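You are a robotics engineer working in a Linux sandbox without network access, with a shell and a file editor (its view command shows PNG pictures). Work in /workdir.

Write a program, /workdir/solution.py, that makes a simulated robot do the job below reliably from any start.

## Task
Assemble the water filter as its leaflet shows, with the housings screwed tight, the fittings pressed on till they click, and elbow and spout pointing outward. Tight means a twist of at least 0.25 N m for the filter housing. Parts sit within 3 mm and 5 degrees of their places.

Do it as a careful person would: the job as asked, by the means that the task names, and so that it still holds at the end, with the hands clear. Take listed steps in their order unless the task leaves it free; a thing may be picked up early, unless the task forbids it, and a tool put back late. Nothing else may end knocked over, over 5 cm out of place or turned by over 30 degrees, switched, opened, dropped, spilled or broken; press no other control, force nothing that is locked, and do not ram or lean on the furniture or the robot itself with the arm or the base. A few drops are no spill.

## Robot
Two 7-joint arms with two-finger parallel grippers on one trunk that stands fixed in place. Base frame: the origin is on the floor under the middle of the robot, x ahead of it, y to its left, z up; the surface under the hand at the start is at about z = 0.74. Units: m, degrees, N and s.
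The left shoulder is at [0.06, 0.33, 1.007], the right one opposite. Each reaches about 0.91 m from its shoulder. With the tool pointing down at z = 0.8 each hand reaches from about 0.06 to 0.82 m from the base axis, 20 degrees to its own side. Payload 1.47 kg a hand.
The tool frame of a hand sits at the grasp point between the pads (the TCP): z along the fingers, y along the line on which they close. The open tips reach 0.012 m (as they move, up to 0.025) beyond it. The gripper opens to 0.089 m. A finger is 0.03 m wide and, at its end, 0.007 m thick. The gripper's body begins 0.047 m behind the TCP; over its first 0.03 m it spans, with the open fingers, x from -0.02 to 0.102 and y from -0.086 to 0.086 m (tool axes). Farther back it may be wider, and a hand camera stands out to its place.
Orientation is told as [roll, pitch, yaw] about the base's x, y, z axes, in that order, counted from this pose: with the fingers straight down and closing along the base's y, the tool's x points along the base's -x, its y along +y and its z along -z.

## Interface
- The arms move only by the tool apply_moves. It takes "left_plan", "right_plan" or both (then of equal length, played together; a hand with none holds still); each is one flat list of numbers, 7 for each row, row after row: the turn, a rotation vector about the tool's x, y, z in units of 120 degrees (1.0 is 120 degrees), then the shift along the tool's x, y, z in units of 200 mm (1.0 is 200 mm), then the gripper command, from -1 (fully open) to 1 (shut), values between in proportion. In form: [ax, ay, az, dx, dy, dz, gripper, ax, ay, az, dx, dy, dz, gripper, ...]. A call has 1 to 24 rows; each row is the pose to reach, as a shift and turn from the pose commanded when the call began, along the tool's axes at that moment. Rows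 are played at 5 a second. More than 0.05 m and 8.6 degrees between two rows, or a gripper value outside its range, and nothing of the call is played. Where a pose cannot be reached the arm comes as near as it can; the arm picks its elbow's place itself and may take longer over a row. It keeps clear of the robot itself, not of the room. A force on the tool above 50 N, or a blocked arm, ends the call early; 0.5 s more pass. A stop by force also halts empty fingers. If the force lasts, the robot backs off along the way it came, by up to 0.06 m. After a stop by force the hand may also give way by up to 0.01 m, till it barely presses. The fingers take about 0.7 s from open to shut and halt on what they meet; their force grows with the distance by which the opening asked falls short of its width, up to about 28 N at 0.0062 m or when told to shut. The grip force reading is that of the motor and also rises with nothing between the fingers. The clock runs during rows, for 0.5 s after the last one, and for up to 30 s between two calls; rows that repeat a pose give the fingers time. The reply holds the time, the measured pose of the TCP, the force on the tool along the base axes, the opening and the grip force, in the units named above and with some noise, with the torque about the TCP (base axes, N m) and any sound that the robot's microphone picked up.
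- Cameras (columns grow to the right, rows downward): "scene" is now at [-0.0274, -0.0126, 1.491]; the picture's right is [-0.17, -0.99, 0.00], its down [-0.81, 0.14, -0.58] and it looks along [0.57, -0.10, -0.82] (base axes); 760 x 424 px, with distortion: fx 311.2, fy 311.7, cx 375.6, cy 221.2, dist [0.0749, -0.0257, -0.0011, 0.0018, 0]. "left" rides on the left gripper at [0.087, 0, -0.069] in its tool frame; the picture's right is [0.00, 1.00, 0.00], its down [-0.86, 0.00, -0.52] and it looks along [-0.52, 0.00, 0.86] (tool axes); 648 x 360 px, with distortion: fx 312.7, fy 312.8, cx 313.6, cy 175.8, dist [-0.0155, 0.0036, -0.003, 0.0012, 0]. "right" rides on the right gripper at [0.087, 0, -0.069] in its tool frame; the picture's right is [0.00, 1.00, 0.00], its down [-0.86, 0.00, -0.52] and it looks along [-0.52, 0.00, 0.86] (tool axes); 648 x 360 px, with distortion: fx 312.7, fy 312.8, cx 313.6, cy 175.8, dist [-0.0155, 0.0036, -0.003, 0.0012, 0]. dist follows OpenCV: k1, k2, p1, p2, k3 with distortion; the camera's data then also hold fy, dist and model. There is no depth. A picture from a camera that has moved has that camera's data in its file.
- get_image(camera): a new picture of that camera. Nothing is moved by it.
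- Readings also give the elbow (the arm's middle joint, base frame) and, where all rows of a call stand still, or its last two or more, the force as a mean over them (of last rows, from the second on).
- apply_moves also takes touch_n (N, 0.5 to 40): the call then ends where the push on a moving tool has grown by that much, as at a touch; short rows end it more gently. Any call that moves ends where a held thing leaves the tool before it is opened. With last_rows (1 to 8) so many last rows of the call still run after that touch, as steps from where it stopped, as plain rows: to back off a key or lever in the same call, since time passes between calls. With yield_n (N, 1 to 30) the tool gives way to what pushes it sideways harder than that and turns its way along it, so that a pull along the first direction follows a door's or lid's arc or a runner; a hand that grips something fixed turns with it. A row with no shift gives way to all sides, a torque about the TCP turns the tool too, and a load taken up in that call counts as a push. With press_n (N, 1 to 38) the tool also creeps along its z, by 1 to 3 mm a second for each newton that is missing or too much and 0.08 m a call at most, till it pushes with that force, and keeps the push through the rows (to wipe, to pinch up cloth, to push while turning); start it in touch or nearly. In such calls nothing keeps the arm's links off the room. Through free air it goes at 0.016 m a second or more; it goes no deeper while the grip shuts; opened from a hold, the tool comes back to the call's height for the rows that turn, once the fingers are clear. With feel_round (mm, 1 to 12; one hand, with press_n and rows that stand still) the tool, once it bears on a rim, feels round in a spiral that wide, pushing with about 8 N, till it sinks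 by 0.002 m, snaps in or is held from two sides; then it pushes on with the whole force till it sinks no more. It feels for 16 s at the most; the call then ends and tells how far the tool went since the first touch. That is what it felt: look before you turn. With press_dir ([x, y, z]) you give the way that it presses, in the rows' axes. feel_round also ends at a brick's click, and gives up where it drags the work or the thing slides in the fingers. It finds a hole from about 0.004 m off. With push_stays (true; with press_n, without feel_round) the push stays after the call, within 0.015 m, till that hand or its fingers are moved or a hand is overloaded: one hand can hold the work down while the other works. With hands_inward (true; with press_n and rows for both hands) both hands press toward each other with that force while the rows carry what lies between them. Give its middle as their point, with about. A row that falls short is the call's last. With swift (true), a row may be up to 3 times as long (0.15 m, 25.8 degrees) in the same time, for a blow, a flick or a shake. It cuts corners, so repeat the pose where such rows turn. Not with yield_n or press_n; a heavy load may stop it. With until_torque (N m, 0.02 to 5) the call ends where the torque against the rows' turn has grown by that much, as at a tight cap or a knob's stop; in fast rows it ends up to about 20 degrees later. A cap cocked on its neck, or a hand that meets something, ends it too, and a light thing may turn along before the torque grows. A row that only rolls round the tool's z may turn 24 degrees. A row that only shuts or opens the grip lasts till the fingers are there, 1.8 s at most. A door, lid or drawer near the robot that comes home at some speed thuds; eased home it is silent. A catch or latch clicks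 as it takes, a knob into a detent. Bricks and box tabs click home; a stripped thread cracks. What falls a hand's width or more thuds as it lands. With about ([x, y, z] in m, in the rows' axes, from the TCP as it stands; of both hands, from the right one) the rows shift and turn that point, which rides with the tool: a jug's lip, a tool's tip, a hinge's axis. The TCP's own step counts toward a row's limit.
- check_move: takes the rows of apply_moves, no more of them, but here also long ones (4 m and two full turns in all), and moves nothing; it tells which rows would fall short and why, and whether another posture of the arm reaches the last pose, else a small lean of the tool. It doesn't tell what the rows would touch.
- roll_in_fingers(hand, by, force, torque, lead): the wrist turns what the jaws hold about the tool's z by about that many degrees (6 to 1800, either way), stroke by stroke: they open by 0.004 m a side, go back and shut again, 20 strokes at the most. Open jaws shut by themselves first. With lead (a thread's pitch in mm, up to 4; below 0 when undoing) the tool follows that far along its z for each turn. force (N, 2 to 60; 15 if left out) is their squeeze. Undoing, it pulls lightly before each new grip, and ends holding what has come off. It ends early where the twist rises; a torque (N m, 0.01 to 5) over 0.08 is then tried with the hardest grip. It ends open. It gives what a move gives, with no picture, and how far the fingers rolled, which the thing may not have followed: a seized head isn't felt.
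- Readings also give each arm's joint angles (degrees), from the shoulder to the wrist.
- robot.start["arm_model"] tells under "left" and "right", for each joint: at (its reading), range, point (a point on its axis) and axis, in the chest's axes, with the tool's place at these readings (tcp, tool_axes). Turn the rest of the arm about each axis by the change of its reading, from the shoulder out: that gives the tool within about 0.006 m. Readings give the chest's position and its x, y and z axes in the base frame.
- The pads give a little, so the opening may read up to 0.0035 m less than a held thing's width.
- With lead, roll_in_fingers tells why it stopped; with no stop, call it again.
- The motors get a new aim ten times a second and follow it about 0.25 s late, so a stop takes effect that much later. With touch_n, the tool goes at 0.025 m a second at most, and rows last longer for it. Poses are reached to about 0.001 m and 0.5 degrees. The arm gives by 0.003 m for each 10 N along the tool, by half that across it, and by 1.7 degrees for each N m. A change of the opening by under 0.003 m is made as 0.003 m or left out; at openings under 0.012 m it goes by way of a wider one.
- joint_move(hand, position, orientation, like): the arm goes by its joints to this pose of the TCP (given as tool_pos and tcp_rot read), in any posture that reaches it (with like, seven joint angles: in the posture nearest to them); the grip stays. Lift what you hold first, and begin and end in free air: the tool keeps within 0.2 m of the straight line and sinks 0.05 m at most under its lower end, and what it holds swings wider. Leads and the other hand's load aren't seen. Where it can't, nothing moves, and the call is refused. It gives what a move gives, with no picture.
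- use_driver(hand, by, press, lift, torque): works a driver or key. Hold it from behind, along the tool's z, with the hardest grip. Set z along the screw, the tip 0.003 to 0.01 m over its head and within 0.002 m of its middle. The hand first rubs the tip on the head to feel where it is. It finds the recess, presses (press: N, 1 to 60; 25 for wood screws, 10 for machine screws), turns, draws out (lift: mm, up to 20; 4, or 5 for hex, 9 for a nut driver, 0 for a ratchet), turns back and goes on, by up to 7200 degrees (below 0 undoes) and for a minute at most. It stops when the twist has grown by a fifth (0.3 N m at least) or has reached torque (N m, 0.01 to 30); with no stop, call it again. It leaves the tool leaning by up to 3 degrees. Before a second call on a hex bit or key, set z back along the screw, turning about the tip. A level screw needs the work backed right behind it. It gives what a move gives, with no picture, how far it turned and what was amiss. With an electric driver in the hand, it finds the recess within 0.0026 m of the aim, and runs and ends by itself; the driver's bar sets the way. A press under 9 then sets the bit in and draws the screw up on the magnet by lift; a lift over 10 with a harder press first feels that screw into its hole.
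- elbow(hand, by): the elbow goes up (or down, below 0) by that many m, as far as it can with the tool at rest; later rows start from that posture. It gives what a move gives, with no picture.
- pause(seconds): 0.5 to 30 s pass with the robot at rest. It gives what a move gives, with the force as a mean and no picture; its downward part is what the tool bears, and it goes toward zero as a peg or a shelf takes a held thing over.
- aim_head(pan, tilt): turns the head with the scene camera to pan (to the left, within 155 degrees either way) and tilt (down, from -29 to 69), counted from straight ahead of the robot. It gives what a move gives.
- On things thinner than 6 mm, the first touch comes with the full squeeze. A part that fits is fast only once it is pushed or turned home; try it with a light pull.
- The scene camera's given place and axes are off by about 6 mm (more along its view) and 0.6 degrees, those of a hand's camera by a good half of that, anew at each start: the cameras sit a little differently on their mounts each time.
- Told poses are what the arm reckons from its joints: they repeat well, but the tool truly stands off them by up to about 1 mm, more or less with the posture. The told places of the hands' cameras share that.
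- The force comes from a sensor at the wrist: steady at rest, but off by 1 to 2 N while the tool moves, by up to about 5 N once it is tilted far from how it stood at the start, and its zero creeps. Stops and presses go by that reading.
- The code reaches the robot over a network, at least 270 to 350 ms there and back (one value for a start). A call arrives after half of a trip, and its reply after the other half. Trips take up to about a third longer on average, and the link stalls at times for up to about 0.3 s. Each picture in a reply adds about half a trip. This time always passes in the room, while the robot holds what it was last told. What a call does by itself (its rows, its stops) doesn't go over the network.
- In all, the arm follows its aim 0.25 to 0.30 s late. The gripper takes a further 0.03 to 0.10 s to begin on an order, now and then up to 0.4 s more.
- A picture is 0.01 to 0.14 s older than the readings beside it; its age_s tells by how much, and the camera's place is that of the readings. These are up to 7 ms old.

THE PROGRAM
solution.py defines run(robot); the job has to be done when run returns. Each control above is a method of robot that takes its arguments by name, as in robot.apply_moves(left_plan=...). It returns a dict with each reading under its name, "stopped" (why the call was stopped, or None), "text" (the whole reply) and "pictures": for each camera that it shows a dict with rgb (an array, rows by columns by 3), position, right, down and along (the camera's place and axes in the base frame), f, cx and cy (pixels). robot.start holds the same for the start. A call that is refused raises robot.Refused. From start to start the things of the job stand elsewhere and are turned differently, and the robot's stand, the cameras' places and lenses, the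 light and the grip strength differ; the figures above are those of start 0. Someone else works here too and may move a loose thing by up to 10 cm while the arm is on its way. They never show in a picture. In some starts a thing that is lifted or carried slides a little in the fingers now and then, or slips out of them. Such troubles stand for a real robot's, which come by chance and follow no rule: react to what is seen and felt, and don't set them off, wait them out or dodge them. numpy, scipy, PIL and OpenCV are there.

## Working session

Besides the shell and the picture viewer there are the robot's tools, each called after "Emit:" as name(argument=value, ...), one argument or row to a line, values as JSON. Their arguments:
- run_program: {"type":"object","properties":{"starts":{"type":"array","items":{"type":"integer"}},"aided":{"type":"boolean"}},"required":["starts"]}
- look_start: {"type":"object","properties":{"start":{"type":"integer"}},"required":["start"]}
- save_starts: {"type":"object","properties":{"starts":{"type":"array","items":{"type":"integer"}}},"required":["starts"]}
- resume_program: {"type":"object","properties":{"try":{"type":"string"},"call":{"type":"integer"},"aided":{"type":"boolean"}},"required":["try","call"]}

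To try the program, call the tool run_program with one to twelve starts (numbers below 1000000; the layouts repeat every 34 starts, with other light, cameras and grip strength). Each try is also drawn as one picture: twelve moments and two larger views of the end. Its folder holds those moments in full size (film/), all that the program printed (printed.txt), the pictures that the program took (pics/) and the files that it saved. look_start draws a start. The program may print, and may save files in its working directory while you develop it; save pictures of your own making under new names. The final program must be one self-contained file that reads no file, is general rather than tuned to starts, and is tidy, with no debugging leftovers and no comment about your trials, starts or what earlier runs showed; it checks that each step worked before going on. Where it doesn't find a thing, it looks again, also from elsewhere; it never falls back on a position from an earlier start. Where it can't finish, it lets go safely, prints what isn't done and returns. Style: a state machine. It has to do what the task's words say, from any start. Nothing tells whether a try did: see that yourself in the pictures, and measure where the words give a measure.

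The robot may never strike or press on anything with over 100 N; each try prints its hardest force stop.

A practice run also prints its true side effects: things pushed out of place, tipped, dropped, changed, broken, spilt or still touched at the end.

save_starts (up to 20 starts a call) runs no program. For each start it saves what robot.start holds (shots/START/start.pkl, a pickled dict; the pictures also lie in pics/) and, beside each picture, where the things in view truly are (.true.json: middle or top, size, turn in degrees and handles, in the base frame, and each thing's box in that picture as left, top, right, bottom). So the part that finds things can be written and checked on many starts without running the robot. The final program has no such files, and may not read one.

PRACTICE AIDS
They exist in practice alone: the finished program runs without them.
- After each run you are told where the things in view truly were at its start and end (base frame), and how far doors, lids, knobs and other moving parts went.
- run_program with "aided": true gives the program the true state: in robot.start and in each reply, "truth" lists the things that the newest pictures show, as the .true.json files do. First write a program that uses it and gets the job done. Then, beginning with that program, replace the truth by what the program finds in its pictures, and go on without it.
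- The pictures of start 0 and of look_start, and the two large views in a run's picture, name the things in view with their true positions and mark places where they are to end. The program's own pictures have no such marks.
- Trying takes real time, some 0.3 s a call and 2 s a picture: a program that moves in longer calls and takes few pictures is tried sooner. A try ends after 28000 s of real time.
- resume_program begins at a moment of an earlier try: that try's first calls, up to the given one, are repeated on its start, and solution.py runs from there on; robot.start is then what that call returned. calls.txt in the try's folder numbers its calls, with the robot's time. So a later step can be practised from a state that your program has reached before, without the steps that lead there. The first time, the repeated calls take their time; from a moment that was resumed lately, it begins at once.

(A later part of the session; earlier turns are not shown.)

```bash
cd /workdir && cat src/55_scene.py src/60_grasps.py
```

```text
# --------------------------------------------------------------------------------------------
# The model of the table
# --------------------------------------------------------------------------------------------

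# What there is, in the order in which it is best looked for, and the edge support that proves it.
STOCK = {"base": (1, 0.37), "leaflet": (1, 0.33), "spout board": (1, 0.33), "ring board": (1, 0.33),
         "ring": (3, 0.6), "plug": (3, 0.56), "resin": (1, 0.6), "sediment": (1, 0.62), "carbon": (1, 0.58),
         "spout": (1, 0.3), "housing": (3, 0.34), "knob": (1, 0.64), "gauge": (1, 0.66), "elbow": (1, 0.6)}


class Scene:
    """Where everything is.  `mounted` holds the parts on the base with their poses on it, and
    `held` the part in a hand.  `hints` are places where missing things may be, and a base that
    is missing stays an obstacle as a `ghost`."""

    def __init__(self, table):
        self.table, self.bodies, self.mounted, self.held = table, [], {}, None
        self.hints, self.ghosts = {}, []

    def all_of(self, kind):
        return [body for body in self.bodies if body.kind == kind]

    def loose(self):
        return [body for body in self.without(*self.mounted) if body.kind not in FURNISHINGS]

    def without(self, *bodies):
        """What stands on the table, but for some bodies."""
        gone = (self.held, *bodies, *(() if self.all_of("base") else self.mounted))
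        return [body for body in self.bodies if body not in gone]

    def obstacles(self):
        return [*self.without(), *self.ghosts]

    def missing(self):
        return [kind for kind, (count, _) in STOCK.items() if len(self.all_of(kind)) < count]

    @property
    def base(self):
        return self.all_of("base")[0]

    def assembly(self, pose, *but):
        """The base at some pose with the parts on it, as one body."""
        return Body("base", pose, SHAPES["base"] + [solid._replace(pose=seat @ solid.pose) for body, seat in self.mounted.items()
                                                    for solid in body.solids if body not in but])

    def move_base(self, pose):
        self.base.pose = shift(*pose[:2, 3], TABLE) @ turn(Z, heading(pose))
        for body, seat in self.mounted.items():
            body.pose = self.base.pose @ seat

    def mount(self, body, seat):
        self.mounted[body], body.pose, body.freedom = seat, self.base.pose @ seat, FLAT

    def lose(self, body):
        """Takes a thing that is not where it was thought to be out of the model."""
        if body.kind == "base":
            self.ghosts = [self.assembly(body.pose)]
        self.bodies.remove(body)
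        self.mounted.pop(body, None)
        self.hints[body.kind] = [body.centre]

    def evidence(self, views, *unknown):
        return [Evidence(view, self.table, self.without(*unknown)) for view in views]

    def has_room(self, body):
        points = moved(body.pose, body.skin)
        return all(np.mean(other.gap(points) < -4) < 0.15 for other in self.without() if other.kind != "leaflet")

    def sightings(self, kind, views):
        """Sightings of a thing of this kind that is not in the model yet, likeliest first."""
        evidence, known = self.evidence(views), self.without()
        if kind in FURNISHINGS:
            shape = self.assembly(np.eye(4)) if kind == "base" else Body(kind.replace("ring", "spout"), np.eye(4))
            yield search_furnishing(shape, evidence, self.table, known)
            return
        if kind == "spout" and self.all_of("spout board"):
            yield search_holder(self.all_of("spout board")[0], evidence, known)
        for spots in coloured_places(Body(kind, np.eye(4)), evidence, self.table, 3):
            yield search_place(kind, spots, evidence, known)

    def add(self, body):
        if body.kind in FURNISHINGS:
            on_left = "board" in body.kind and body.centre[1] > np.mean(self.table[:, 1])
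            body = Body("ring board" if on_left else body.kind, body.pose)
        if body.kind == "ring" and tilt(body.pose) > 90:
            body.pose = turned_about(body.pose, turn(body.pose[:3, 0], 180), body.centre)
        self.bodies.append(body)
        if body.kind == "base":
            self.ghosts = []
            self.move_base(body.pose)

    def find(self, kind, views):
        """Adds one more thing of a kind, if the views show it.  Otherwise notes the best hints."""
        doubtful = []
        for found in self.sightings(kind, views):
            seen_enough = kind in FURNISHINGS or coverage(found.body, views, self.without()) > 1.5
            if found.support > STOCK[kind][1] and found.match > 0.2 and seen_enough and self.has_room(found.body):
                self.add(found.body)
                return True
            doubtful.append((found.match * found.support, found.body.centre))
        self.hints[kind] = [centre for worth, centre in sorted(doubtful, key=lambda one: -one[0]) if worth > 0.08]
        return False

    def take_stock(self, views, kinds=STOCK):
        """Looks for what is missing; each find explains some pixels and so helps the next."""
        tried = {}
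        while todo := [kind for kind in self.missing() if kind in kinds and tried.get(kind) != len(self.bodies)]:
            kind = min(todo, key=lambda kind: kind in tried and kind not in FURNISHINGS or tried.get(kind, 0) / 100)
            if not self.find(kind, views):
                tried[kind] = len(self.bodies)

    def confirm(self, body, view, freedom):
        """Fits a part to a close view.  False if the view does not show it near its place."""
        found = sighting(body.at(body.pose, freedom), self.evidence([view], body), self.without(body), (9, 4, 2))
        there = found.support > 0.72 * STOCK[body.kind][1] and found.match > -0.15
        if there:
            body.pose = found.body.pose
        return there

    def vanished(self, view):
        """The loose parts whose places a view shows well, but empty."""
        return [body for body in self.loose() if clearness(view, body, self.without(body)) > 1.3 and body.kind != "spout"
                and colour_match(body, self.evidence([view], body))[0] < -0.3]

    def sight_base(self, view, seat, *but):
        """Fits the base to a close view of a seat.  Returns the base's pose as the view shows it,
        which shares the camera's errors with all else in that view, or None if it is not there."""
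        whole = self.assembly(self.base.pose, *but)
        others = [*self.without(self.base, *self.mounted), *but]
        if len(outline_in_view(whole, view, others)[0]) < 40:
            return whole.pose
        before = (whole.pose @ seat)[:3, 3]
        if fit_edges(whole, [view], others, (3, 3, 1, 0.25, 0.25, 1), (9, 4, 2), frame(origin=before)) < 0.36:
            return None
        seen = (whole.pose @ seat)[:3, 3]
        ray = unit(seen - view.eye)
        level = seen + ray * (before[2] - seen[2]) * ray[2] / max(ray[2] ** 2, 0.15)
        self.move_base(frame(origin=level) @ turn(Z, heading(whole.pose)) @ frame(origin=-seat[:3, 3]))
        return whole.pose

    def sight_held(self, view, tool, in_hand):
        """Fits the held part to a view from its hand.  Returns its pose in the hand, or None, and
        whether it has slid from where it was thought to be."""
        grip = tool @ shift(z=tip_depth(view.opening) - 8)
        loose = 3.0 * np.abs(in_hand[:3, 2]) * (self.held.kind == "elbow") + 2.0 * X * (self.held.kind == "ring")

        def fit(swung, spread, spans):
            trial = self.held.at(grip @ turn(Y, swung) @ inverse(grip) @ tool @ in_hand)
            return fit_edges(trial, [view], [], spread + np.r_[0, 0, 0, loose], spans, grip, 12), inverse(tool) @ trial.pose

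        firm = fit(0, (1.5, 0.7, 1.2, 0.7, 1.5, 0.7), (5, 3, 2))
        slid = fit(0, (6, 0.8, 6, 1.5, 8, 1.5), (16, 6, 3))
        if max(firm[0], slid[0]) < 0.5:
            slid = max(slid, *(fit(swung, (6, 0.8, 6, 1.5, 8, 1.5), (16, 6, 3)) for swung in (-60, -40, -20, 20, 40, 60)),
                       key=lambda one: one[0])
        has_slid = slid[0] > firm[0] + 0.06
        support, pose = slid if has_slid else firm
        return pose if support > 0.36 else None, has_slid

    def free_places(self, body, stance):
        """Poses of a part in a stance on level ground all over the work's part of the table, by
        spot and heading, and the room around the part in each."""
        corner = np.array([self.table[0, 0], self.table[:, 1].mean() - 600])
        cells = grid(corner[0] + np.arange(0, 550, 5), corner[1] + np.arange(0, 1200, 5), [TABLE])
        ground = ground_under(cells, self.obstacles()).reshape(110, 240)
        taken = (ground > TABLE + 10) | (np.abs(cells[:, 1] - self.table[:, 1].mean()) > np.ptp(self.table[:, 1]) / 2 - 20).reshape(110, 240)
        taken[[0, -1]], taken[:, [0, -1]] = True, True

        def cell_of(points):
            return tuple(np.moveaxis(np.clip(np.rint((points[..., :2] - corner) / 5), 0, (109, 239)).astype(int), -1, 0))

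        for other in self.without(body):
            points = moved(other.pose, other.skin)
            taken[cell_of(points[points[:, 2] > TABLE + (10 if other.kind in FURNISHINGS else 0)])] = True
        spots = cells.reshape(110, 240, 3)[8:-8:4, 8:-8:4].reshape(-1, 3)
        footprint = moved(stance, body.skin[::len(body.skin) // 40 | 1]) * 1.15
        under = cell_of(spots[:, None, None] + footprint)
        room = np.where(np.ptp(ground[under], axis=-1) < 0.5, 5 * ndimage.distance_transform_edt(~taken)[under].min(-1), 0)
        spots[:, 2] = ground[cell_of(spots)]
        return frame(origin=spots[:, None]) @ stance, room


# --------------------------------------------------------------------------------------------
# Ways to hold each part, and the places where the parts belong
# --------------------------------------------------------------------------------------------

# A hold is a line on the part that comes between the pads.  `sides` are the turns of the tool, from
# pointing down the part's axis, at which the pads fit it.  A round part needs just one of them.
Hold = namedtuple("Hold", "start end width sides cost")
Grasp = namedtuple("Grasp", "tool width opening cost")  # the tool's pose in the frame of the part

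ROUND, FLANKS, FRONTS, ENDS = turn(Z, [0]), turn(Z, [0, 180]), turn(Z, [90, 270]), turn(X, [90, 270])
CARTRIDGE_HOLDS = [Hold((0, 0, 0), (0, 0, 100), 37.6, ROUND, 0)]
HOLDS = {
    "sediment": CARTRIDGE_HOLDS, "carbon": CARTRIDGE_HOLDS, "resin": CARTRIDGE_HOLDS,
    "plug": [Hold((0, 0, 16.2), (0, 0, 30), 15.5, ROUND, 0), Hold((0, 0, 11), (0, 0, 17), 35.4, ROUND, 2)],
    "housing": [Hold((0, 0, 95), (0, 0, 116), 56, ROUND, 0), Hold((0, 0, 15), (0, 0, 93), 52, ROUND, 1)],
    "gauge": [Hold((0, 0, 21), (0, 0, 34), 34, ROUND, 0)],
    "knob": [Hold((0, 0, 0), (0, 0, 24), 27.5, ROUND, 0)],
    "elbow": [Hold((0, 0, 0), (0, 0, 32), 20, FLANKS, 0), Hold((12, 0, 16), (12, 0, 30), 44, FRONTS, 0.5),
              Hold((-8, 0, 16), (8, 0, 16), 32, ENDS, 1)],
    "spout": [Hold((0, 0, 112), (6, 0, 156), 12, FLANKS, 0), Hold((0, 0, 35), (0, 0, 125), 12, FLANKS, 1.5),
              Hold((0, 0, 35), (0, 0, 125), 12, FRONTS, 1.5)],
}


@dataclass(eq=False)
class Step:
    """A part of the leaflet's stage, and its pose on the base.  The hand stops at some heights
    over that pose to look, and may let go where no more than `slack` is left to drop."""
    stage: int
    kind: str
    seat: np.ndarray
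    stops: tuple
    slack: float = 0.0


STEPS = [
    *[Step(2, "ring", shift(*at, BASE_TOP), (46, 30), 21) for at in COLLARS],
    *[Step(3, kind, shift(*at, BASE_TOP), (50, 32)) for kind, at in zip(CARTRIDGES, COLLARS)],
    *[Step(4, "plug", shift(*at, BASE_TOP + 88), (36, 18), 4) for at in COLLARS],
    *[Step(5, "housing", shift(*at, BASE_TOP + 11), (125, 20)) for at in COLLARS],
    *[Step(6, kind, shift(*STUDS[kind], BASE_TOP), (38, 20)) for kind in ("gauge", "knob")],
    Step(7, "elbow", shift(*STUDS["elbow"], BASE_TOP) @ turn(Z, 180), (38, 20)),
    Step(7, "spout", shift(*STUDS["spout"], BASE_TOP), (38, 20)),
]
FITTINGS = tuple(STUDS)
THREAD_DEPTH, THREAD_PITCH = 6.0, 2.0
TAMP_OPENING = 48
RING_WALL, RING_DIP, RING_OVERSHOOT, RING_DRAW = 23.0, 7.0, 1.0, 2.4


def ring_grasps():
    """The soft ring is taken by its wall, so that it stays round.  The hand may lean outward
    about the edge of the inner finger."""
    tool = shift(y=4.6, z=tip_depth(9)) @ TOOL_DOWN
    return [Grasp(shift(y=RING_WALL - 4.6, z=1) @ turn(X, -lean) @ tool @ turn(Z, roll), 9, opening, cost + lean / 40)
            for lean in (0, 8, 16, 22) for roll in (0, 180) for opening, cost in ((18, 0), (15, 1))]


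@functools.cache
def grasps_of(kind):
    """All grasps that put enough of a hold between the pads and leave the rest of the part free."""
    if kind == "ring":
        return ring_grasps()
    body, found = Body(kind, np.eye(4)), []
    points = np.vstack([skin(solid, 3) for solid in body.solids])
    for hold in HOLDS[kind]:
        length, tip = int(norm(np.subtract(hold.end, hold.start))), tip_depth(hold.width)
        line = np.linspace(hold.start, hold.end, length + 1)
        anchors = line[[length // 2]] if length < 25 else line[np.linspace(8, length - 8, 1 + length // 16).astype(int)]
        for anchor, side, lean, across, depth in itertools.product(anchors, hold.sides, range(-165, 181, 15),
                                                                   (0, -6, 6, -11, 11), (1.5, 4, 7, 11, 17)):
            tool = frame(origin=anchor) @ side @ turn(Y, lean) @ TOOL_DOWN @ shift(-across, 0, depth - tip)
            x, _, z = moved(inverse(tool), line).T
            contact = np.count_nonzero((np.abs(x) < 13.5) & (z < tip - 1.5) & (z > tip - 34))
            x, y, z = moved(inverse(tool), points).T
            fouled = np.any((np.abs(x) < 16.5) & (z < tip + 1.5) & (np.abs(y) > hold.width / 2 + 0.6))
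            if contact > 5 and not fouled and body.ball_gaps(placed_balls(tool, palm_balls(hold.width + 6)), 1).min() > 0:
                cost = hold.cost + 14 / min(contact, 26) + abs(across) / 16 + 1.5 / depth
                found += [Grasp(tool, hold.width, hold.width + 20, cost), Grasp(tool, hold.width, hold.width + 10, cost + 1)]
    return found


def seat_spins(kind):
    """The turns in which a part may go to its place.  A ring dips its free side behind the collar."""
    spins = turn(Z, np.zeros(1) if kind in SIDED else np.arange(0, 360, 15))
    if kind == "ring":
        return spins @ shift(y=RING_WALL - RING_OVERSHOOT) @ turn(X, RING_DIP) @ shift(y=-RING_WALL)
    if kind in CARTRIDGES:
        return np.concatenate([spins, spins @ shift(z=2 * Body(kind, np.eye(4)).middle[2]) @ turn(X, 180)])
    return spins


def stances(body):
    """The ways in which a part can rest, the most upright first, each as a stack of poses that
    differ in heading, with the part's middle over the origin and its lowest point at zero."""
    for lean in sorted({lean for lean in REST_TILTS.get(body.kind, (0, 90)) if lean <= 90}):
        rolls = (0,) if lean == 0 else (90, 270) if body.kind in SIDED else (0, 180)
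        poses = turn(Y, lean) @ turn(Z, rolls) @ frame(origin=-body.middle)
        if lean == 0 and body.kind in CARTRIDGES:
            poses = np.concatenate([poses, turn(X, 180) @ poses])
        poses = raised(poses, -moved(poses, body.skin)[..., 2].min(1))
        yield (turn(Z, np.arange(0, 360, 30))[:, None] @ poses).reshape(-1, 4, 4)


def rest_slack(kind):
    """How far over the table a part may be when the fingers that set it down touch first."""
    return 8.0 if kind == "ring" else 1.5


def load_balls(kind, in_hand):
    """A held part as balls in the frame of the tool."""
    return balls(moved(in_hand, np.vstack([skin(solid, 12) for solid in SHAPES[kind]])), 2)
```

```bash
cd /workdir && cat src/65_planner.py
```

```text
# --------------------------------------------------------------------------------------------
# Planning for one arm
# --------------------------------------------------------------------------------------------

HOVER, LIFT, LET_GO, MOST_LEAN = 60.0, 45.0, 9.0, 80.0
TRUNK = Body("trunk", np.eye(4), [slab(240, 480, 0, 1080, "black"), slab(200, 200, 1080, 1600, "black")])
MARGINS = {"base": 0.7, "ring board": 0.3, "spout board": 0.3, "leaflet": 10, "spout": 4, "trunk": 10}

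Goals = namedtuple("Goals", "poses costs height")  # poses for a part, and from how high it is lowered
Move = namedtuple("Move", "cost tool joints")
Plan = namedtuple("Plan", "cost grasp pick place")
Strokes = namedtuple("Strokes", "cost tool joints angle")
NO_MOVE = Move(np.inf, None, None)


def backed(tools, distance):
    return tools @ shift(z=-distance)


def lean_cost(tools):
    return (angle_between(tools[..., :3, 2], -Z) / 40) ** 2


def slant_of(grasp):
    """Grasps of one slant differ only in where along the part and how deep they take hold."""
    return grasp.width, *np.round(grasp.tool[:3, :3], 1).flat


def sees_seat(grasp):
    """Whether the hand's camera has the place under a held part in its picture."""
    _, down, along = point_of(inverse(grasp.tool @ CAMERA_IN_TOOL), -25 * Z)
    return abs(down) < 0.52 * along


class Planner:
    """Rates and chooses moves of one arm while the other one is parked."""

    def __init__(self, scene, arm):
        self.chain, self.joints, self.table = arm.chain, arm.joints, scene.table
        self.bodies = [TRUNK, *scene.obstacles()]
        self.other = arm.other.chain.bulk(arm.other.parked)[0]

    def gaps(self, spheres, far=20.0, ignore=()):
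        """For each row of balls, its gap to each obstacle beyond that obstacle's margin."""
        gaps = [(spheres[..., 2] - spheres[..., 3]).min(1) - TABLE - 0.3,
                (spheres[..., 1] - spheres[..., 3]).min(1) - self.table[0, 1] - 10]
        if len(spheres) == 0:
            return np.zeros((0, 2))
        low, high = (spheres[..., :3] - spheres[..., 3:]).min((0, 1)), (spheres[..., :3] + spheres[..., 3:]).max((0, 1))
        for body in self.bodies:
            margin, extent = MARGINS.get(body.kind, 2.0), np.abs(body.pose[:3, :3]) @ body.half
            if body not in ignore and (np.abs(body.centre - (low + high) / 2) < (high - low) / 2 + extent + far + margin).all():
                gaps.append(body.ball_gaps(spheres, far + margin).min(1) - margin)
        return np.minimum(np.transpose(gaps), far)

    def link_gaps(self, joints, far=20.0):
        """The least gap of the arm's links and hand from the room and from the other arm."""
        own = self.chain.bulk(joints)
        apart = (norm(own[:, :, None, :3] - self.other[:, :3]) - own[:, :, None, 3] - self.other[:, 3]).min((1, 2))
        return np.minimum(self.gaps(own[:, 4:14], far + 10).min(1), apart) - 10

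    def rate(self, stations, ignore=()):
        """The cost of each of many moves, and the joint angles at which it begins.  A move is a
        list of stations, each with stacks of tool poses and of openings.  The costs tell of
        strained joints and of narrow gaps, and are infinite where a move cannot be made."""
        first, cost = self.chain.solve(stations[0][0])
        joints, crowding = first.copy(), np.zeros(len(cost))
        for tools, _ in stations[1:]:
            live = np.flatnonzero(np.isfinite(cost))
            if len(live):
                joints[live], miss = self.chain.descend(tools[live], joints[live], 5)
                cost[live] = np.maximum(cost[live], self.chain.strain(joints[live], miss))
        for tools, openings in stations[::-1]:
            live = np.flatnonzero(np.isfinite(cost + crowding))
            if len(live):
                hands = np.array([hand_balls(opening) for opening in np.broadcast_to(openings, len(cost))[live]])
                gaps = self.gaps(placed_balls(tools[live], hands), 12, ignore)
                crowding[live] = np.maximum(crowding[live], np.where(gaps.min(1) > 0, np.sum((1 - gaps / 12) ** 4, 1) * 2, np.inf))
        live = np.flatnonzero(np.isfinite(cost + crowding))
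        if len(live):
            cost[live] += np.where(np.minimum(self.link_gaps(first[live]), self.link_gaps(joints[live])) > 0, 0, np.inf)
        return cost + crowding, first

    def travel_cost(self, joints, start):
        return np.abs(joints - start).max(-1) / 400

    def rate_picks(self, body, tools, widths, openings):
        cost, joints = self.rate([(backed(tools, HOVER), openings), (backed(tools, 35), openings), (backed(tools, 15), openings),
                                  (raised(tools, LIFT), widths), (raised(tools, 20), widths), (tools, widths), (tools, openings)], [body])
        return cost + self.travel_cost(joints, self.joints), joints

    def rate_rests(self, body, poses, slants):
        """How hard it would be to take a part from each of some resting poses.  Grasps of the given
        slants are tried first, at their costs, then those that come most nearly from its top."""
        def liking(grasp):
            return grasp.cost + slants.get(slant_of(grasp), 12 + 3 * lean_cost(grasp.tool))

        cost, grasps = np.full(len(poses), np.inf), sorted(grasps_of(body.kind), key=liking)
        for facing in np.unique(np.round(poses[:, 2, :3], 1), axis=0):
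            alike, usable = np.flatnonzero(norm(poses[:, 2, :3] - facing) < 0.1), {}
            for grasp in grasps:
                tool = poses[alike[0]] @ grasp.tool
                if tool[2, 2] < -0.45 and abs(tool[2, 1]) < 0.1 and slant_of(grasp) not in usable:
                    hand = placed_balls(tool, hand_balls(grasp.width))
                    if (hand[:, 2] - hand[:, 3]).min() > moved(poses[alike[0]], body.skin)[:, 2].min() + 0.5:
                        usable[slant_of(grasp)] = grasp
                if len(usable) == 4:
                    break
            for grasp in usable.values():
                tools = poses[alike] @ grasp.tool
                effort = self.rate_picks(body, tools, grasp.width, grasp.opening)[0] + lean_cost(tools)
                cost[alike] = np.minimum(cost[alike], effort + liking(grasp))
        return cost

    def best_place(self, body, grasp, goals, start):
        """The best way to lower a held part to one of some goals, let go and draw back."""
        tools = goals.poses @ grasp.tool
        upright = angle_between(tools[:, :3, 2], -Z) < MOST_LEAN
        if not upright.any():
            return NO_MOVE
        tools, extra = tools[upright], np.broadcast_to(goals.costs, len(upright))[upright] + (not sees_seat(grasp))
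        cost, joints = self.rate([*[(raised(tools, goals.height * share), grasp.width) for share in (1, 0.66, 0.33)],
                                  *[(backed(tools, distance), grasp.width + LET_GO) for distance in (HOVER, 30, 12, 0)],
                                  (tools, grasp.width)], [body])
        cost = cost + extra + lean_cost(tools) + self.travel_cost(joints, start)
        return Move(cost.min(), tools[cost.argmin()], joints[cost.argmin()])

    def rate_slants(self, body, goals):
        """The slants of grasp with which a part can be set at one of some goals, and their costs."""
        costs, tries = {}, Counter()
        for grasp in sorted(grasps_of(body.kind), key=lambda grasp: grasp.cost):
            slant = slant_of(grasp)
            if slant not in costs and tries[slant] < 3:
                tries[slant] += 1
                cost = self.best_place(body, grasp, goals, self.joints).cost
                costs.update({slant: cost} if np.isfinite(cost) else {})
        return costs

    def best_plan(self, body, goals, barred, limit):
        """The best grasp with which a part can be picked up and set at one of some goals, if it
        costs less than a limit.  Tool poses like the barred ones cost more."""
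        grasps, best = grasps_of(body.kind), Plan(limit, None, None, None)
        pose, spins = body.pose, np.eye(4)[None]
        if body.kind not in SIDED:
            upward = np.degrees(np.arctan2(pose[2, 1], pose[2, 0]))
            spins = turn(Z, upward + np.arange(0, 360, 15))
        local = np.array([grasp.tool for grasp in grasps])
        tools = (pose @ spins)[None] @ local[:, None]
        leans = np.degrees(np.arccos(np.clip(-(local[:, :3, 2] @ goals.poses[:, 2, :3].T).min(1, initial=1), -1, 1)))
        hope = np.array([grasp.cost for grasp in grasps])[:, None] + lean_cost(tools) + (tools[..., 2, 1] / 0.3) ** 2
        bound = hope + np.where(leans < MOST_LEAN, (leans / 40) ** 2, np.inf)[:, None]
        bound[(tools[..., 2, 2] > -0.4) | (np.abs(tools[..., 2, 1]) > 0.55)] = np.inf
        for tool in barred:
            bound += 3 * ((norm(tools[..., :3, 3] - tool[:3, 3]) < 12) & (np.sum(tools[..., :3, :3] * tool[:3, :3], (-1, -2)) > 2.8))
        places, tries = {}, Counter()
        slants = [slant_of(grasp) for grasp in grasps]
        while bound.min() + 0.7 < best.cost:
            batch = np.argsort(bound, None)[:min(200, np.isfinite(bound).sum())]
            numbers, sides = np.unravel_index(batch, bound.shape)
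            costs, joints = self.rate_picks(body, tools[numbers, sides], *np.array([grasps[number][1:3] for number in numbers]).T)
            hopes, bound[numbers, sides] = costs + bound[numbers, sides], np.inf
            for i in np.argsort(hopes):
                number, pick = numbers[i], Move(costs[i], tools[numbers[i], sides[i]], joints[i])
                key = grasps[number].tool.tobytes()
                if hopes[i] + 0.2 < best.cost and key not in places and tries[slants[number]] < 8:
                    places[key] = self.best_place(body, grasps[number], goals, pick.joints)
                    tries[slants[number]] += 1
                total = hopes[i] - (leans[number] / 40) ** 2 + places.get(key, NO_MOVE).cost
                if total < best.cost:
                    best = Plan(total, grasps[number], pick, places[key])
            bound[[tries[slant] == 8 for slant in slants]] = np.inf
        return best if best.grasp else None

    def best_strokes(self, housing):
        """The grasp on a housing's band that allows the longest, easiest turns."""
        best, headings = Strokes(np.inf, None, None, 0), -np.arange(0, 540, 7.5)
        for lean in (0, 12, -12, 24, -24, 36, -36):
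            if abs(lean) / 8 + 1 > best.cost:
                break
            tools = housing.pose @ shift(z=105.5) @ turn(Z, headings) @ turn(Y, lean) @ TOOL_DOWN @ shift(z=14 - tip_depth(56))
            cost, joints = self.rate([(tools, 68), (raised(tools, -THREAD_DEPTH), 68), (raised(tools, -THREAD_DEPTH), 56)], [housing])
            entry, _ = self.rate([(backed(tools, distance), 68) for distance in (40, 20, 0)], [housing])
            smooth = (np.abs(np.diff(joints, axis=0)).max(1) < 20) & (np.abs(joints[1:, 6]) < 140) & (np.abs(joints[:-1, 6]) < 140)
            for first, steps in itertools.product(range(48), (4, 6, 8, 12, 16, 20, 24)):
                total = abs(lean) / 8 + 24 / steps + cost[first:first + steps + 1].max() + 0.2 * entry[first]
                if smooth[first:first + steps].all() and total < best.cost:
                    best = Strokes(total, tools[first], joints[first], 7.5 * steps)
        return best

    def best_view(self, target, distance, earlier):
        """The best place from which to look at a point, away from the eyes of earlier views."""
        poses = grid(np.arange(0, 360, 15), (12, 24, 36, 48))
        tools = looking_at(target, distance, *poses.T)
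        cost, joints = self.rate([(tools, FULL_OPENING), (raised(tools, -30), FULL_OPENING)])
        eyes = point_of(tools, CAMERA_IN_TOOL[:3, 3])
        for body in self.bodies:
            cost = cost + 2 * body.hides(target + 12 * Z, eyes) * (body.gap((target + 12 * Z)[None]) > 0)
        for eye in earlier:
            cost = cost + 6 * np.maximum(0, 1 - angle_between(eyes - target, eye - target) / 45)
        cost = cost + 3 * self.travel_cost(joints, self.joints) + lean_cost(tools)
        return Move(cost.min(), tools[cost.argmin()], joints[cost.argmin()])

    def route(self, goal, spheres, room, loaded):
        """Postures through which the arm can go to a goal in straight lines of its joints, with
        the given balls in its tool frame and, except near the ends, this much room around them.
        A load is kept over the table."""
        def free(joints):
            tools = self.chain.forward(joints)[0]
            gaps = np.minimum(self.gaps(placed_balls(tools, spheres), room).min(1), self.link_gaps(joints, room))
            return np.minimum(gaps, tools[:, 0, 3] - self.table[0, 0] - room) if loaded else gaps, tools

        def needed(tools):
            away = norm(tools[:, None, :3, 3] - ends[:, :3, 3])
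            leaving = end_gaps - 1.5 + 0.2 * np.maximum(away - 25, 0) - np.clip(away / 10, 0, 0.3 * np.maximum(end_gaps, 0))
            return np.minimum(leaving.min(1), room - 0.1)

        def passable(a, b):
            gaps, tools = free(np.linspace(nodes[a], nodes[b], 4 + int(np.abs(nodes[a] - nodes[b]).max() / 4)))
            places = tools[:, :3, 3]
            aside = norm(places - np.linspace(places[0], places[-1], len(places)))
            return (gaps > needed(tools)).all() and aside.max() < 160 and places[:, 2].min() > min(places[[0, -1], 2]) - 35

        nodes = np.array([self.joints, goal])
        end_gaps, ends = free(nodes)
        shares, inward, up, aside = np.vstack([grid((0, 0.5, 1), (0, 70, 170), (25, 60, 110, 180, 270), [0]),
                                               np.random.default_rng(room).uniform((-0.3, -20, 0, -90), (1.3, 160, 220, 90), (2400 // room, 4))]).T[..., None]
        seeds = self.joints + np.clip(shares, 0, 1) * (goal - self.joints)
        vias = self.chain.forward(seeds)[0]
        home = unit((self.chain.shoulder - vias[:, :3, 3]) * (1, 1, 0))
        vias[:, :3, 3] += home * inward + Z * up + np.cross(Z, home) * aside
        joints, miss = self.chain.descend(vias, seeds)
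        gaps, vias = free(joints)
        usable = (miss < 1) & (gaps > needed(vias)) & (np.abs(joints - self.chain.limits.mean(1)) < np.ptp(self.chain.limits, axis=1) / 2 - 3).all(1)
        nodes, places = np.vstack([nodes, joints[usable]]), np.concatenate([ends, vias[usable]])[:, :3, 3]
        lengths = 150 + norm(places[:, None] - places) + np.abs(nodes[:, None] - nodes).max(2)
        queue, reached = [(0.0, 0.0, [0])], set()
        for _ in range(6000):
            if not queue:
                break
            _, so_far, path = heapq.heappop(queue)
            if path[-1] not in reached and (len(path) == 1 or passable(*path[-2:])):
                if path[-1] == 1:
                    return nodes[path[1:]]
                reached.add(path[-1])
                for node in set(range(len(nodes))) - reached:
                    length = so_far + lengths[path[-1], node]
                    heapq.heappush(queue, (length + lengths[node, 1] * (node != 1), length, path + [node]))
        return None
```

```bash
cd /workdir && cat src/68_tasks.py src/70_arm.py
```

```text
# --------------------------------------------------------------------------------------------
# Choosing which arm moves which part, and where to
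# --------------------------------------------------------------------------------------------

@dataclass
class Task:
    """A part to be moved: to the seat of a step or, with no step, to a free spot."""
    arm: "Arm"
    body: Body
    step: Step
    plan: Plan

    def __post_init__(self):
        self.slack = self.step.slack if self.step else rest_slack(self.body.kind)
        self.stops = self.step.stops if self.step else (LIFT + self.slack,)
        self.goal = raised(self.plan.place.tool, -self.slack) @ inverse(self.plan.grasp.tool)


def span(arm, *points):
    """How far out an arm has to reach for the farthest of some points."""
    return np.max([norm((point - arm.chain.shoulder)[..., :2]) for point in points], 0)


class Foreman:
    """Finds the next task for a step.  `barred` holds tool poses at which a grasp went wrong."""

    def __init__(self, scene, arms):
        self.scene, self.arms, self.barred = scene, arms, []
        self.detours, self.tampings = Counter(), Counter()

    def seat(self, step):
        return self.scene.base.pose @ step.seat

    def nearest_arm(self, point):
        return min(self.arms, key=lambda arm: span(arm, point))

    def seat_goals(self, step):
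        return Goals(raised(self.seat(step), step.slack) @ seat_spins(step.kind), 0.0, step.stops[0] - step.slack)

    def spot_goals(self, body, stance, arm, step):
        """Poses of a part in a stance at free spots where an arm can set it down, and from which it
        can best be taken again, on to the seat of a step if there is one."""
        placer = self.nearest_arm(self.seat(step)[:3, 3]) if step else arm
        poses, room = self.scene.free_places(body, stance)
        cost = np.where(room > 25, (np.maximum(80 - room, 0) / 25) ** 2, np.inf)
        cost += (np.maximum(self.scene.table[0, 0] + 110 - poses[..., 0, 3], 0) / 40) ** 2
        for one in (arm, placer):
            cost += (np.maximum(np.abs(span(one, poses[..., :3, 3]) - 490) - 90, 0) / 60) ** 2
        goals = []
        for column, costs in zip(poses.swapaxes(0, 1), cost.T):
            for _ in range(5):
                if np.isfinite(costs.min()):
                    goals.append(column[costs.argmin()])
                    costs[norm(column[:, :3, 3] - goals[-1][:3, 3]) < 80] = np.inf
        goals, planner = np.reshape(goals, (-1, 4, 4)), Planner(self.scene, placer)
        ease = np.minimum(planner.rate_rests(body, goals, planner.rate_slants(body, self.seat_goals(step)) if step else {}), 30)
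        return Goals(raised(goals, rest_slack(body.kind)), np.sqrt(1 + ease - ease.min(initial=30)) - 1, LIFT)

    def is_covered(self, body):
        """Whether lifting a part would push another one."""
        points = moved(raised(body.pose, np.array([6, 15, 30])), body.skin)
        return any(other.gap(points).min() < -2.5 for other in self.scene.loose() if other is not body)

    def blockers(self, step):
        """The loose parts that lie in the way into the seat of a step."""
        points = moved(raised(self.seat(step), np.arange(0, step.stops[0], 7)), SKINS[step.kind])
        return [other for other in self.scene.loose() if other.gap(points).min() < 0.5]

    def direct(self, step, bodies, limit=np.inf):
        """The easiest way to take one of some parts straight to the seat of a step."""
        seat, best = self.seat(step)[:3, 3], None
        for body, arm in sorted(itertools.product(bodies, self.arms), key=lambda pair: span(pair[1], pair[0].centre, seat)):
            if span(arm, body.centre, seat) > 900 or best and limit < 4:
                break
            plan = Planner(self.scene, arm).best_plan(body, self.seat_goals(step), self.barred, limit)
            if plan:
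                best, limit = Task(arm, body, step, plan), plan.cost - 0.3
        return best

    def set_aside(self, body, step):
        """Ways to set a part down at a free spot, one for each stance."""
        for stance in stances(body):
            for arm in sorted(self.arms, key=lambda arm: span(arm, body.centre)):
                plan = span(arm, body.centre) < 950 and Planner(self.scene, arm).best_plan(
                    body, self.spot_goals(body, stance, arm, step), self.barred, np.inf)
                if plan:
                    yield Task(arm, body, None, plan)
                    break

    def detour(self, step, bodies, limit):
        """A way to set a part down so that it is then easier to take to its seat.  With no limit
        to the cost, a way that only brings it into a handier pose will do."""
        handier = None
        for body in bodies:
            for task in self.set_aside(body, step):
                before, body.pose = body.pose, task.goal
                onward = self.direct(step, [body], limit - 3 - task.plan.cost / 4)
                body.pose = before
                if onward:
                    return task
                if limit == np.inf and self.detours[body] < 2 and not handier:
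                    handier = task
        return handier

    def clearing(self, bodies):
        """A way to move the first of some parts that can be moved out of the way."""
        for body in bodies:
            if self.detours[body] < 3 and not self.is_covered(body):
                for task in self.set_aside(body, None):
                    return task
        return None

    def neighbours(self, step, bodies):
        """The loose parts near the seat of a step or near one of some parts, nearest first."""
        def distance(other):
            return other.gap(np.array([self.seat(step)[:3, 3], *(body.centre for body in bodies if body is not other)])).min()

        return sorted((other for other in self.scene.loose() if distance(other) < 130), key=distance)

    def task_for(self, step):
        """The task that takes a part to the seat of a step, or else one that helps toward it."""
        blockers = self.blockers(step)
        bodies = [body for body in blockers or self.scene.loose() if body.kind == step.kind]
        if len(blockers) > min(1, len(bodies)):
            task, other = None, self.clearing(blockers)
        else:
            free = sorted((body for body in bodies if not self.is_covered(body)), key=lambda body: self.scene.base.gap(body.centre))
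            strays = [body for body in free if self.scene.base.gap(body.centre) < body.reach]
            task = strays and self.direct(step, strays) or self.direct(step, free)
            if not bodies or task and (task.plan.cost < 8 or self.detours[step]) or self.detours[step] > 7:
                return task
            other = self.detour(step, free, task.plan.cost if task else np.inf)
            other = other or (None if task else self.clearing(self.neighbours(step, bodies)))
        if other:
            self.detours.update([step, other.body])
        return other or task

    def task_with(self, arm, step, grasp):
        """What to do with the held part: take it to the seat of a step, or else set it down."""
        def choices():
            if step and not self.blockers(step):
                yield step, self.seat_goals(step)
            for stance in stances(body):
                yield None, self.spot_goals(body, stance, arm, step)

        body, planner = self.scene.held, Planner(self.scene, arm)
        for chosen, goals in choices():
            place = planner.best_place(body, grasp, goals, arm.joints)
            if np.isfinite(place.cost):
                return Task(arm, body, chosen, Plan(place.cost, grasp, None, place))
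        return None

    def tamping(self, step):
        """A way to push down a ring that is caught on its collar, with a finger on either side."""
        seat, best = self.seat(step)[:3, 3], None
        for ring in self.blockers(step) if step.kind == "ring" and self.tampings[step] < 3 else []:
            if ring.kind == "ring" and norm((ring.centre - seat)[:2]) < 5 and tilt(ring.pose) < 21:
                slope = np.degrees(np.arctan2(ring.pose[1, 2], ring.pose[0, 2]))
                for arm, lean, aside in itertools.product(self.arms, (0, 12, -12, 24, -24), (0, 20, -20, 40, -40)):
                    tool = turn(Y, lean) @ TOOL_DOWN @ shift(x=13 * np.sign(lean), z=-tip_depth(TAMP_OPENING))
                    grasp = Grasp(tool, TAMP_OPENING, TAMP_OPENING, 0)
                    poses = frame(origin=seat + 6.5 * Z) @ turn(Z, slope + aside + np.array([90, 270]))
                    place = Planner(self.scene, arm).best_place(ring, grasp, Goals(poses, 0.0, LIFT), arm.joints)
                    cost = place.cost + abs(aside) / 20 + abs(lean) / 12
                    if cost < (best.plan.cost if best else np.inf):
                        best = Task(arm, ring, step, Plan(cost, grasp, None, place))
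        self.tampings[step] += best is not None
        return best


# --------------------------------------------------------------------------------------------
# Driving the robot
# --------------------------------------------------------------------------------------------

class Mishap(Exception):
    """Something did not go as planned."""


def difference(a, b):
    """The distance and the angle between two poses."""
    return norm(a[:3, 3] - b[:3, 3]), norm(rotation_vector(a @ inverse(b)))


def within(a, b, distance, angle):
    return np.all(np.less(difference(a, b), (distance, angle)))


class Arm:
    """One arm with its gripper and its camera, and their latest readings."""

    def __init__(self, robot, side):
        self.robot, self.side, self.sign, self.other = robot, side, 1 if side == "left" else -1, None
        self.chain, self.camera = Chain(robot.start, side), Camera(robot.start["pictures"][side])
        self.parked = self.posture(shift(270, self.sign * 370, 1130) @ turn(Z, -self.sign * 70) @ TOOL_DOWN)
        self.opening, self.clicked = FULL_OPENING, False
        self.read(robot.start)

    def posture(self, tool):
        return self.chain.solve(tool[None])[0][0]

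    def read(self, reply):
        def reading(name):
            return np.array(reply.get(f"{self.side}_{name}", reply[f"{self.side}_contact_force"]), float)

        rotation = Rotation.from_euler("xyz", reading("tcp_rot"), degrees=True).as_matrix()
        self.pose = frame(rotation, 1000 * reading("tool_pos")) @ TOOL_DOWN
        self.joints, self.width = reading("joint angles"), 1000 * float(reading("grip_width"))
        self.force, self.torque = reading("mean force"), reading("wrist_torque")
        self.stopped = reply.get("stopped")
        self.clicked |= any(line.startswith("heard") and ("snap" in line or "click" in line)
                            for line in reply.get("text", "").splitlines())

    def call(self, control, **arguments):
        """Runs a control of the robot.  A stop that was not asked for is a mishap."""
        self.read(getattr(self.robot, control)(**arguments))
        if self.stopped and any(sign in self.stopped for sign in ("left the tool", "blocked", "its limit")):
            raise Mishap(self.stopped.split(": ")[-1].split(";")[0])

    def rest(self, seconds=0.5):
        self.call("pause", seconds=seconds)

    def look(self):
        self.rest()
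        view = View(self.camera, self.robot.get_image(camera=self.side)["pictures"][self.side], self.width)
        if self.camera.wood is not None:
            view.weigh_colours()
        return view

    def follow(self, poses, **options):
        """Plays rows through some tool poses.  False if it was stopped on the way."""
        origin = self.pose
        for first in range(0, len(poses), 24):
            steps = inverse(origin) @ np.array(poses[first:first + 24])
            grip = np.full(len(steps), np.clip(1 - 2 * self.opening / FULL_OPENING, -1, 1))
            rows = np.c_[rotation_vector(steps) / 120, steps[:, :3, 3] / 200, grip]
            self.call("apply_moves", **{f"{self.side}_plan": rows.ravel().tolist()}, **options)
            if self.stopped:
                return False
            origin = origin @ steps[-1]
        return True

    def move(self, goal):
        count = int(1 + np.max(np.divide(difference(goal, self.pose), (15, 5))))
        self.follow(blend(self.pose, goal, np.arange(1, count + 1) / count))

    def feel(self, goal, force, pace=5.0):
        """Goes straight to a pose and slows down before it.  False if it met something first."""
        length = max(difference(goal, self.pose)[0], 0.1)
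        left = np.r_[np.arange(0, 8, 1.6), np.arange(8, length, pace)]
        return self.follow(blend(self.pose, goal, 1 - left[left < length][::-1] / length), touch_n=force)

    def push_down(self, force, rows, **options):
        self.follow([self.pose] * rows, press_n=force, press_dir=(-self.pose[2, :3]).tolist(), **options)

    def unload(self, idle_force):
        """Gives way until the hand bears no more than it does in free air."""
        for _ in range(3):
            if norm(self.force - idle_force) > 4:
                self.follow([frame(origin=0.3 * (self.force - idle_force)) @ self.pose] * 2)

    def twist_about(self, point):
        """The torque on the hand about the vertical through a point, in N m."""
        return self.torque[2] + np.cross(self.pose[:3, 3] - point, self.force)[2] / 1000

    def set_opening(self, opening):
        if opening != self.opening:
            self.opening = opening
            self.follow([self.pose])

    def swing_to(self, joints):
        """Goes to a posture along a straight line of the joints."""
        way = self.chain.forward(np.linspace(self.joints, joints, 2 + int(np.abs(joints - self.joints).max() / 2)))[0]
        orientation = Rotation.from_matrix((way[-1] @ TOOL_DOWN)[:3, :3]).as_euler("xyz", degrees=True)
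        try:
            self.call("joint_move", hand=self.side, position=(way[-1, :3, 3] / 1000).tolist(),
                      orientation=orientation.tolist(), like=joints.tolist())
        except self.robot.Refused:
            self.follow(way[1:])
```

```bash
cd /workdir && sed -n 1,270p src/80_job.py
```

```text
# --------------------------------------------------------------------------------------------
# The state machine
# --------------------------------------------------------------------------------------------

# For the left arm: the point looked at, the camera's distance, its azimuth and its lean.
OVERVIEWS = [((600, 380), 470, 30, 36), ((570, 370), 440, 82, 33), ((440, 300), 440, 180, 33),
             ((590, 160), 440, -90, 33), ((700, 90), 440, -60, 27)]
MOST_MISHAPS, MOST_VIEWS = 50, 24
EMPTY_WIDTH, SCREW_OPENING = 2.5, 68.0
SNUG, TIGHT, TIGHT_ENOUGH = 0.15, 0.5, 0.35  # twists in N m


@dataclass
class Screwing:
    """A housing that is being screwed on: the foot of its axis, the tool's pose at the start of
    a stroke as seen from there, the angle of a stroke, and the angle turned so far."""
    step: Step
    foot: np.ndarray
    grip: np.ndarray
    stroke: float
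    turned: float = 0.0
    strokes: int = 0


class Job:
    """Each state is a method that does one thing, checks it, and returns the next state.

    survey -> decide, and from there by one of these ways back to decide:
        hunt
        reach -> grasp -> carry -> align -> hook, or insert (-> press) -> release -> check
        replan -> carry -> ...
        tamp -> check
        straddle -> stroke <-> tighten -> withdraw
    or at last (give_up ->) finish.  A mishap in any state leads through `recover` to `decide`.
    """

    def __init__(self, robot):
        self.robot, self.arms = robot, [Arm(robot, side) for side in ("left", "right")]
        self.arms[0].other, self.arms[1].other = self.arms[::-1]
        self.views = [View(arm.camera, robot.start["pictures"][arm.side], arm.width) for arm in self.arms]
        self.scene = self.foreman = self.task = self.screwing = None
        self.arm, self.way_out = self.arms[0], None  # the arm at work, and where it can draw back to
        self.as_taken = self.in_hand = None  # the held part's pose in the tool: as gripped, as last seen
        self.idle_force, self.tries = np.zeros(3), 0
        self.seated, self.secured = {}, set()  # the part of each step; those screwed or clicked on
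        self.searched, self.rounds, self.mishaps = defaultdict(list), Counter(), 0

    def run(self, state):
        while state:
            try:
                state = state()
            except (Mishap, self.robot.Refused) as mishap:
                self.mishaps += 1
                print(f"While in '{state.__name__}': {mishap}")
                state = self.recover if self.mishaps < MOST_MISHAPS + 10 else None
        self.report()

    # ---- Helpers

    def is_seated(self, step):
        return step in self.seated and self.seated[step] in self.scene.mounted

    def is_done(self, step):
        return self.is_seated(step) and (step.kind not in ("housing", *FITTINGS) or self.seated[step] in self.secured)

    def open_steps(self):
        """The steps of the earliest stage that is not complete."""
        steps = [step for step in STEPS if not self.is_done(step)]
        return [step for step in steps if step.stage == steps[0].stage]

    def note_seated(self, step, body, sunk=0.0):
        self.scene.mount(body, raised(step.seat, -sunk))
        self.seated[step] = body

    def travel(self, arm, joints):
        """Takes an arm to a posture by a free way, with the other arm parked."""
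        if np.abs(arm.other.joints - arm.other.parked).max() > 25 and joints is not arm.parked:
            self.travel(arm.other, arm.other.parked)
        self.arm, self.way_out = arm, None
        spheres, loaded = hand_balls(round(arm.width)), self.scene.held is not None and arm is self.task.arm
        if loaded:
            spheres = np.vstack([spheres, load_balls(self.scene.held.kind, self.in_hand)])
        planner = Planner(self.scene, arm)
        routes = (planner.route(joints, spheres, room, loaded) for room in (35, 20, 8))
        route = next((route for route in routes if route is not None), None)
        if route is None:
            self.way_out = shift(*unit(arm.chain.shoulder - arm.pose[:3, 3])[:2] * 15, 30) @ arm.pose
            raise Mishap(f"the {arm.side} arm has no free way")
        for posture in route:
            arm.swing_to(posture)

    def lose(self, body):
        self.scene.lose(body)
        self.searched[body.kind], self.views = [], []

    def next_lookout(self, kind):
        """The next place at which to look for a missing thing: the hints, then all over the table."""
        searched = self.searched[kind]
        sweep = grid((440, 660), self.scene.table[:, 1].mean() + np.arange(-480, 481, 240), [TABLE + 20])
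        sweep = sweep[np.argsort(norm(sweep - searched[0]))] if searched else sweep
        places = [(hint, 70) for hint in self.scene.hints.get(kind, []) if len(searched) < 12] + [(place, 120) for place in sweep]
        return next((place for place, apart in places if all(norm((place - other)[:2]) > apart for other in searched)), None)

    def see_base(self, view, step, *but):
        """The base's pose as a close view of a seat shows it."""
        pose = self.scene.sight_base(view, step.seat, *but)
        if pose is None:
            self.lose(self.scene.base)
            raise Mishap("the base is not where it was")
        return pose

    def tool_at(self, height):
        """The tool pose that holds the part at a height over its goal."""
        return raised(self.task.goal, height) @ inverse(self.in_hand)

    def height(self):
        """How far the held part is over its goal."""
        return (self.arm.pose @ self.in_hand - self.task.goal)[2] @ (*self.task.body.middle, 1)

    def mind_grip(self):
        if self.arm.width < EMPTY_WIDTH:
            raise Mishap(f"the {self.task.body.kind} slipped out of the fingers")

    # ---- Finding things

    def survey(self):
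        """Looks over the table with both hand cameras and builds the model of it."""
        for arm in self.arms:
            arm.other.swing_to(arm.other.parked)
            for (x, y), distance, azimuth, lean in OVERVIEWS:
                arm.swing_to(arm.posture(looking_at((x, arm.sign * y, TABLE), distance, arm.sign * azimuth, lean)))
                self.views.append(arm.look())
        cameras = [arm.camera for arm in self.arms]
        calibrate(cameras, self.views)
        for camera in cameras:
            find_wood(camera, self.views)
        for view in self.views:
            view.weigh_colours()
        self.scene = Scene(find_table(self.views))
        self.foreman = Foreman(self.scene, self.arms)
        self.scene.take_stock(self.views, [*FURNISHINGS, *TWO_ENDED])
        refine_mounts(cameras, self.views, [body for body in self.scene.bodies if body.kind != "leaflet"])
        self.scene.take_stock(self.views)
        return self.decide

    def hunt(self):
        """Looks for a missing thing at one more place, from several sides."""
        kind, target = next((kind, place) for kind in self.scene.missing() if (place := self.next_lookout(kind)) is not None)
        self.searched[kind].append(target)
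        for _ in range(3):
            eyes = [view.eye for view in self.views if norm(view.eye - target) < 480]
            for arm in sorted(self.arms, key=lambda arm: span(arm, target)):
                move = Planner(self.scene, arm).best_view(target, 420 if kind in FURNISHINGS else 330, eyes)
                if np.isfinite(move.cost):
                    self.travel(arm, move.joints)
                    self.views = [*self.views[1 - MOST_VIEWS:], arm.look()]
                    break
        if self.views:
            self.scene.take_stock(self.views)
        return self.decide

    # ---- Choosing

    def adopt(self, step):
        """Counts a part as seated if it is seen at the seat of a step."""
        seat = self.foreman.seat(step)
        for body in self.scene.loose():
            if body.kind == step.kind and step.kind not in FITTINGS:
                offset, lean = body.centre - point_of(seat, body.middle), tilt(body.pose)
                sunk = THREAD_DEPTH * (step.kind == "housing")
                if norm(offset[:2]) < 3 and -3 - sunk < offset[2] < 2.5 and min(lean, 180 - lean if step.kind in TWO_ENDED else lean) < 4:
                    self.note_seated(step, body, np.clip(-offset[2], 0, sunk))
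                    return

    def decide(self):
        """Chooses what to do next."""
        def urgency(step):
            return len(self.foreman.blockers(step)), min(span(arm, self.foreman.seat(step)[:3, 3]) for arm in self.arms)

        if self.mishaps >= MOST_MISHAPS:
            return self.give_up
        if self.scene.held:
            return self.replan
        missing = self.scene.missing()
        if any(self.next_lookout(kind) is not None for kind in missing):
            return self.hunt
        if "base" in missing:
            return self.search_again(["base"])
        for step in self.open_steps():
            if not self.is_seated(step):
                self.adopt(step)
        steps = self.open_steps()
        if any(map(self.is_seated, steps)):
            return self.straddle
        for step in sorted(steps, key=urgency, reverse=True):
            if step in self.seated and step.kind in missing:
                continue  # the part that was put there may still be on that seat
            self.task = self.foreman.tamping(step)
            if self.task:
                return self.tamp
            self.task = self.foreman.task_for(step)
            if self.task:
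                return self.reach
        return self.search_again([step.kind for step in steps if step.kind in missing]) if steps else self.finish

    def search_again(self, kinds):
        """The state that goes over the table once more for one of some things, if that is worth it."""
        for kind in kinds:
            if self.rounds[kind] < 2:
                self.rounds[kind] += 1
                self.searched[kind] = []
                return self.hunt
        return self.give_up

    def replan(self):
        """Chooses anew how to place the held part.  After two tries it is set down."""
        self.tries += 1
        grasp = self.task.plan.grasp._replace(tool=inverse(self.in_hand))
        step = self.task.step if self.tries < 2 and self.scene.all_of("base") else None
        task = self.foreman.task_with(self.task.arm, step, grasp)
        if task is None or self.tries > 5:
            return self.lay_down
        self.task = task
        return self.carry

    # ---- Moving a part

    def reach(self):
        """Brings the hand over the part and makes sure that all is still as planned."""
        arm, body, plan = self.task.arm, self.task.body, self.task.plan
        self.foreman.barred.append(plan.pick.tool)
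        arm.set_opening(plan.grasp.opening)
        self.travel(arm, plan.pick.joints)
        view, before = arm.look(), body.pose
        gone = [other for other in self.scene.vanished(view) if other is not body]
        gone += [] if self.scene.confirm(body, view, body.freedom * (1, 1, 0.25, 0.3, 0.3, 1)) else [body]
        for other in gone:
            self.lose(other)
        if gone or not within(body.pose, before, 4, 5):
            raise Mishap(f"things near the {body.kind} are not where they were")
        self.task.plan = plan._replace(pick=plan.pick._replace(tool=body.pose @ inverse(before) @ plan.pick.tool))
        return self.grasp

    def grasp(self):
        """Closes the fingers on the part and lifts it.  For a ring the tips go down till they touch."""
        arm, body, plan = self.task.arm, self.task.body, self.task.plan
        self.way_out, self.views = backed(plan.pick.tool, HOVER), []
        arm.move(self.way_out)
        if body.kind == "ring":
            arm.feel(raised(plan.pick.tool, -3.5), 3)
        elif not arm.feel(plan.pick.tool, 5):
            arm.move(backed(arm.pose, 1))
        if not within(arm.pose, plan.pick.tool, 4.5, 3):
            raise Mishap(f"the hand met something on its way to the {body.kind}")
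        arm.set_opening(0)
        if not -3.5 < arm.width - plan.grasp.width < 5:
            width = arm.width
            arm.set_opening(plan.grasp.opening)
            raise Mishap(f"the fingers closed to {width:.0f} mm on the {body.kind}")
        offset = (inverse(arm.pose) @ plan.pick.tool)[:3, 3] * (1, 0, 1)
        self.as_taken = self.in_hand = frame(origin=offset) @ inverse(plan.grasp.tool)
        self.scene.held, self.tries, self.way_out = body, 0, raised(arm.pose, LIFT)
        if not arm.feel(self.way_out, 20):
            self.scene.held, self.way_out = None, backed(plan.pick.tool, HOVER)
            arm.feel(plan.pick.tool, 5)
            arm.set_opening(plan.grasp.opening)
            raise Mishap(f"the {body.kind} does not lift freely")
        self.mind_grip()
```

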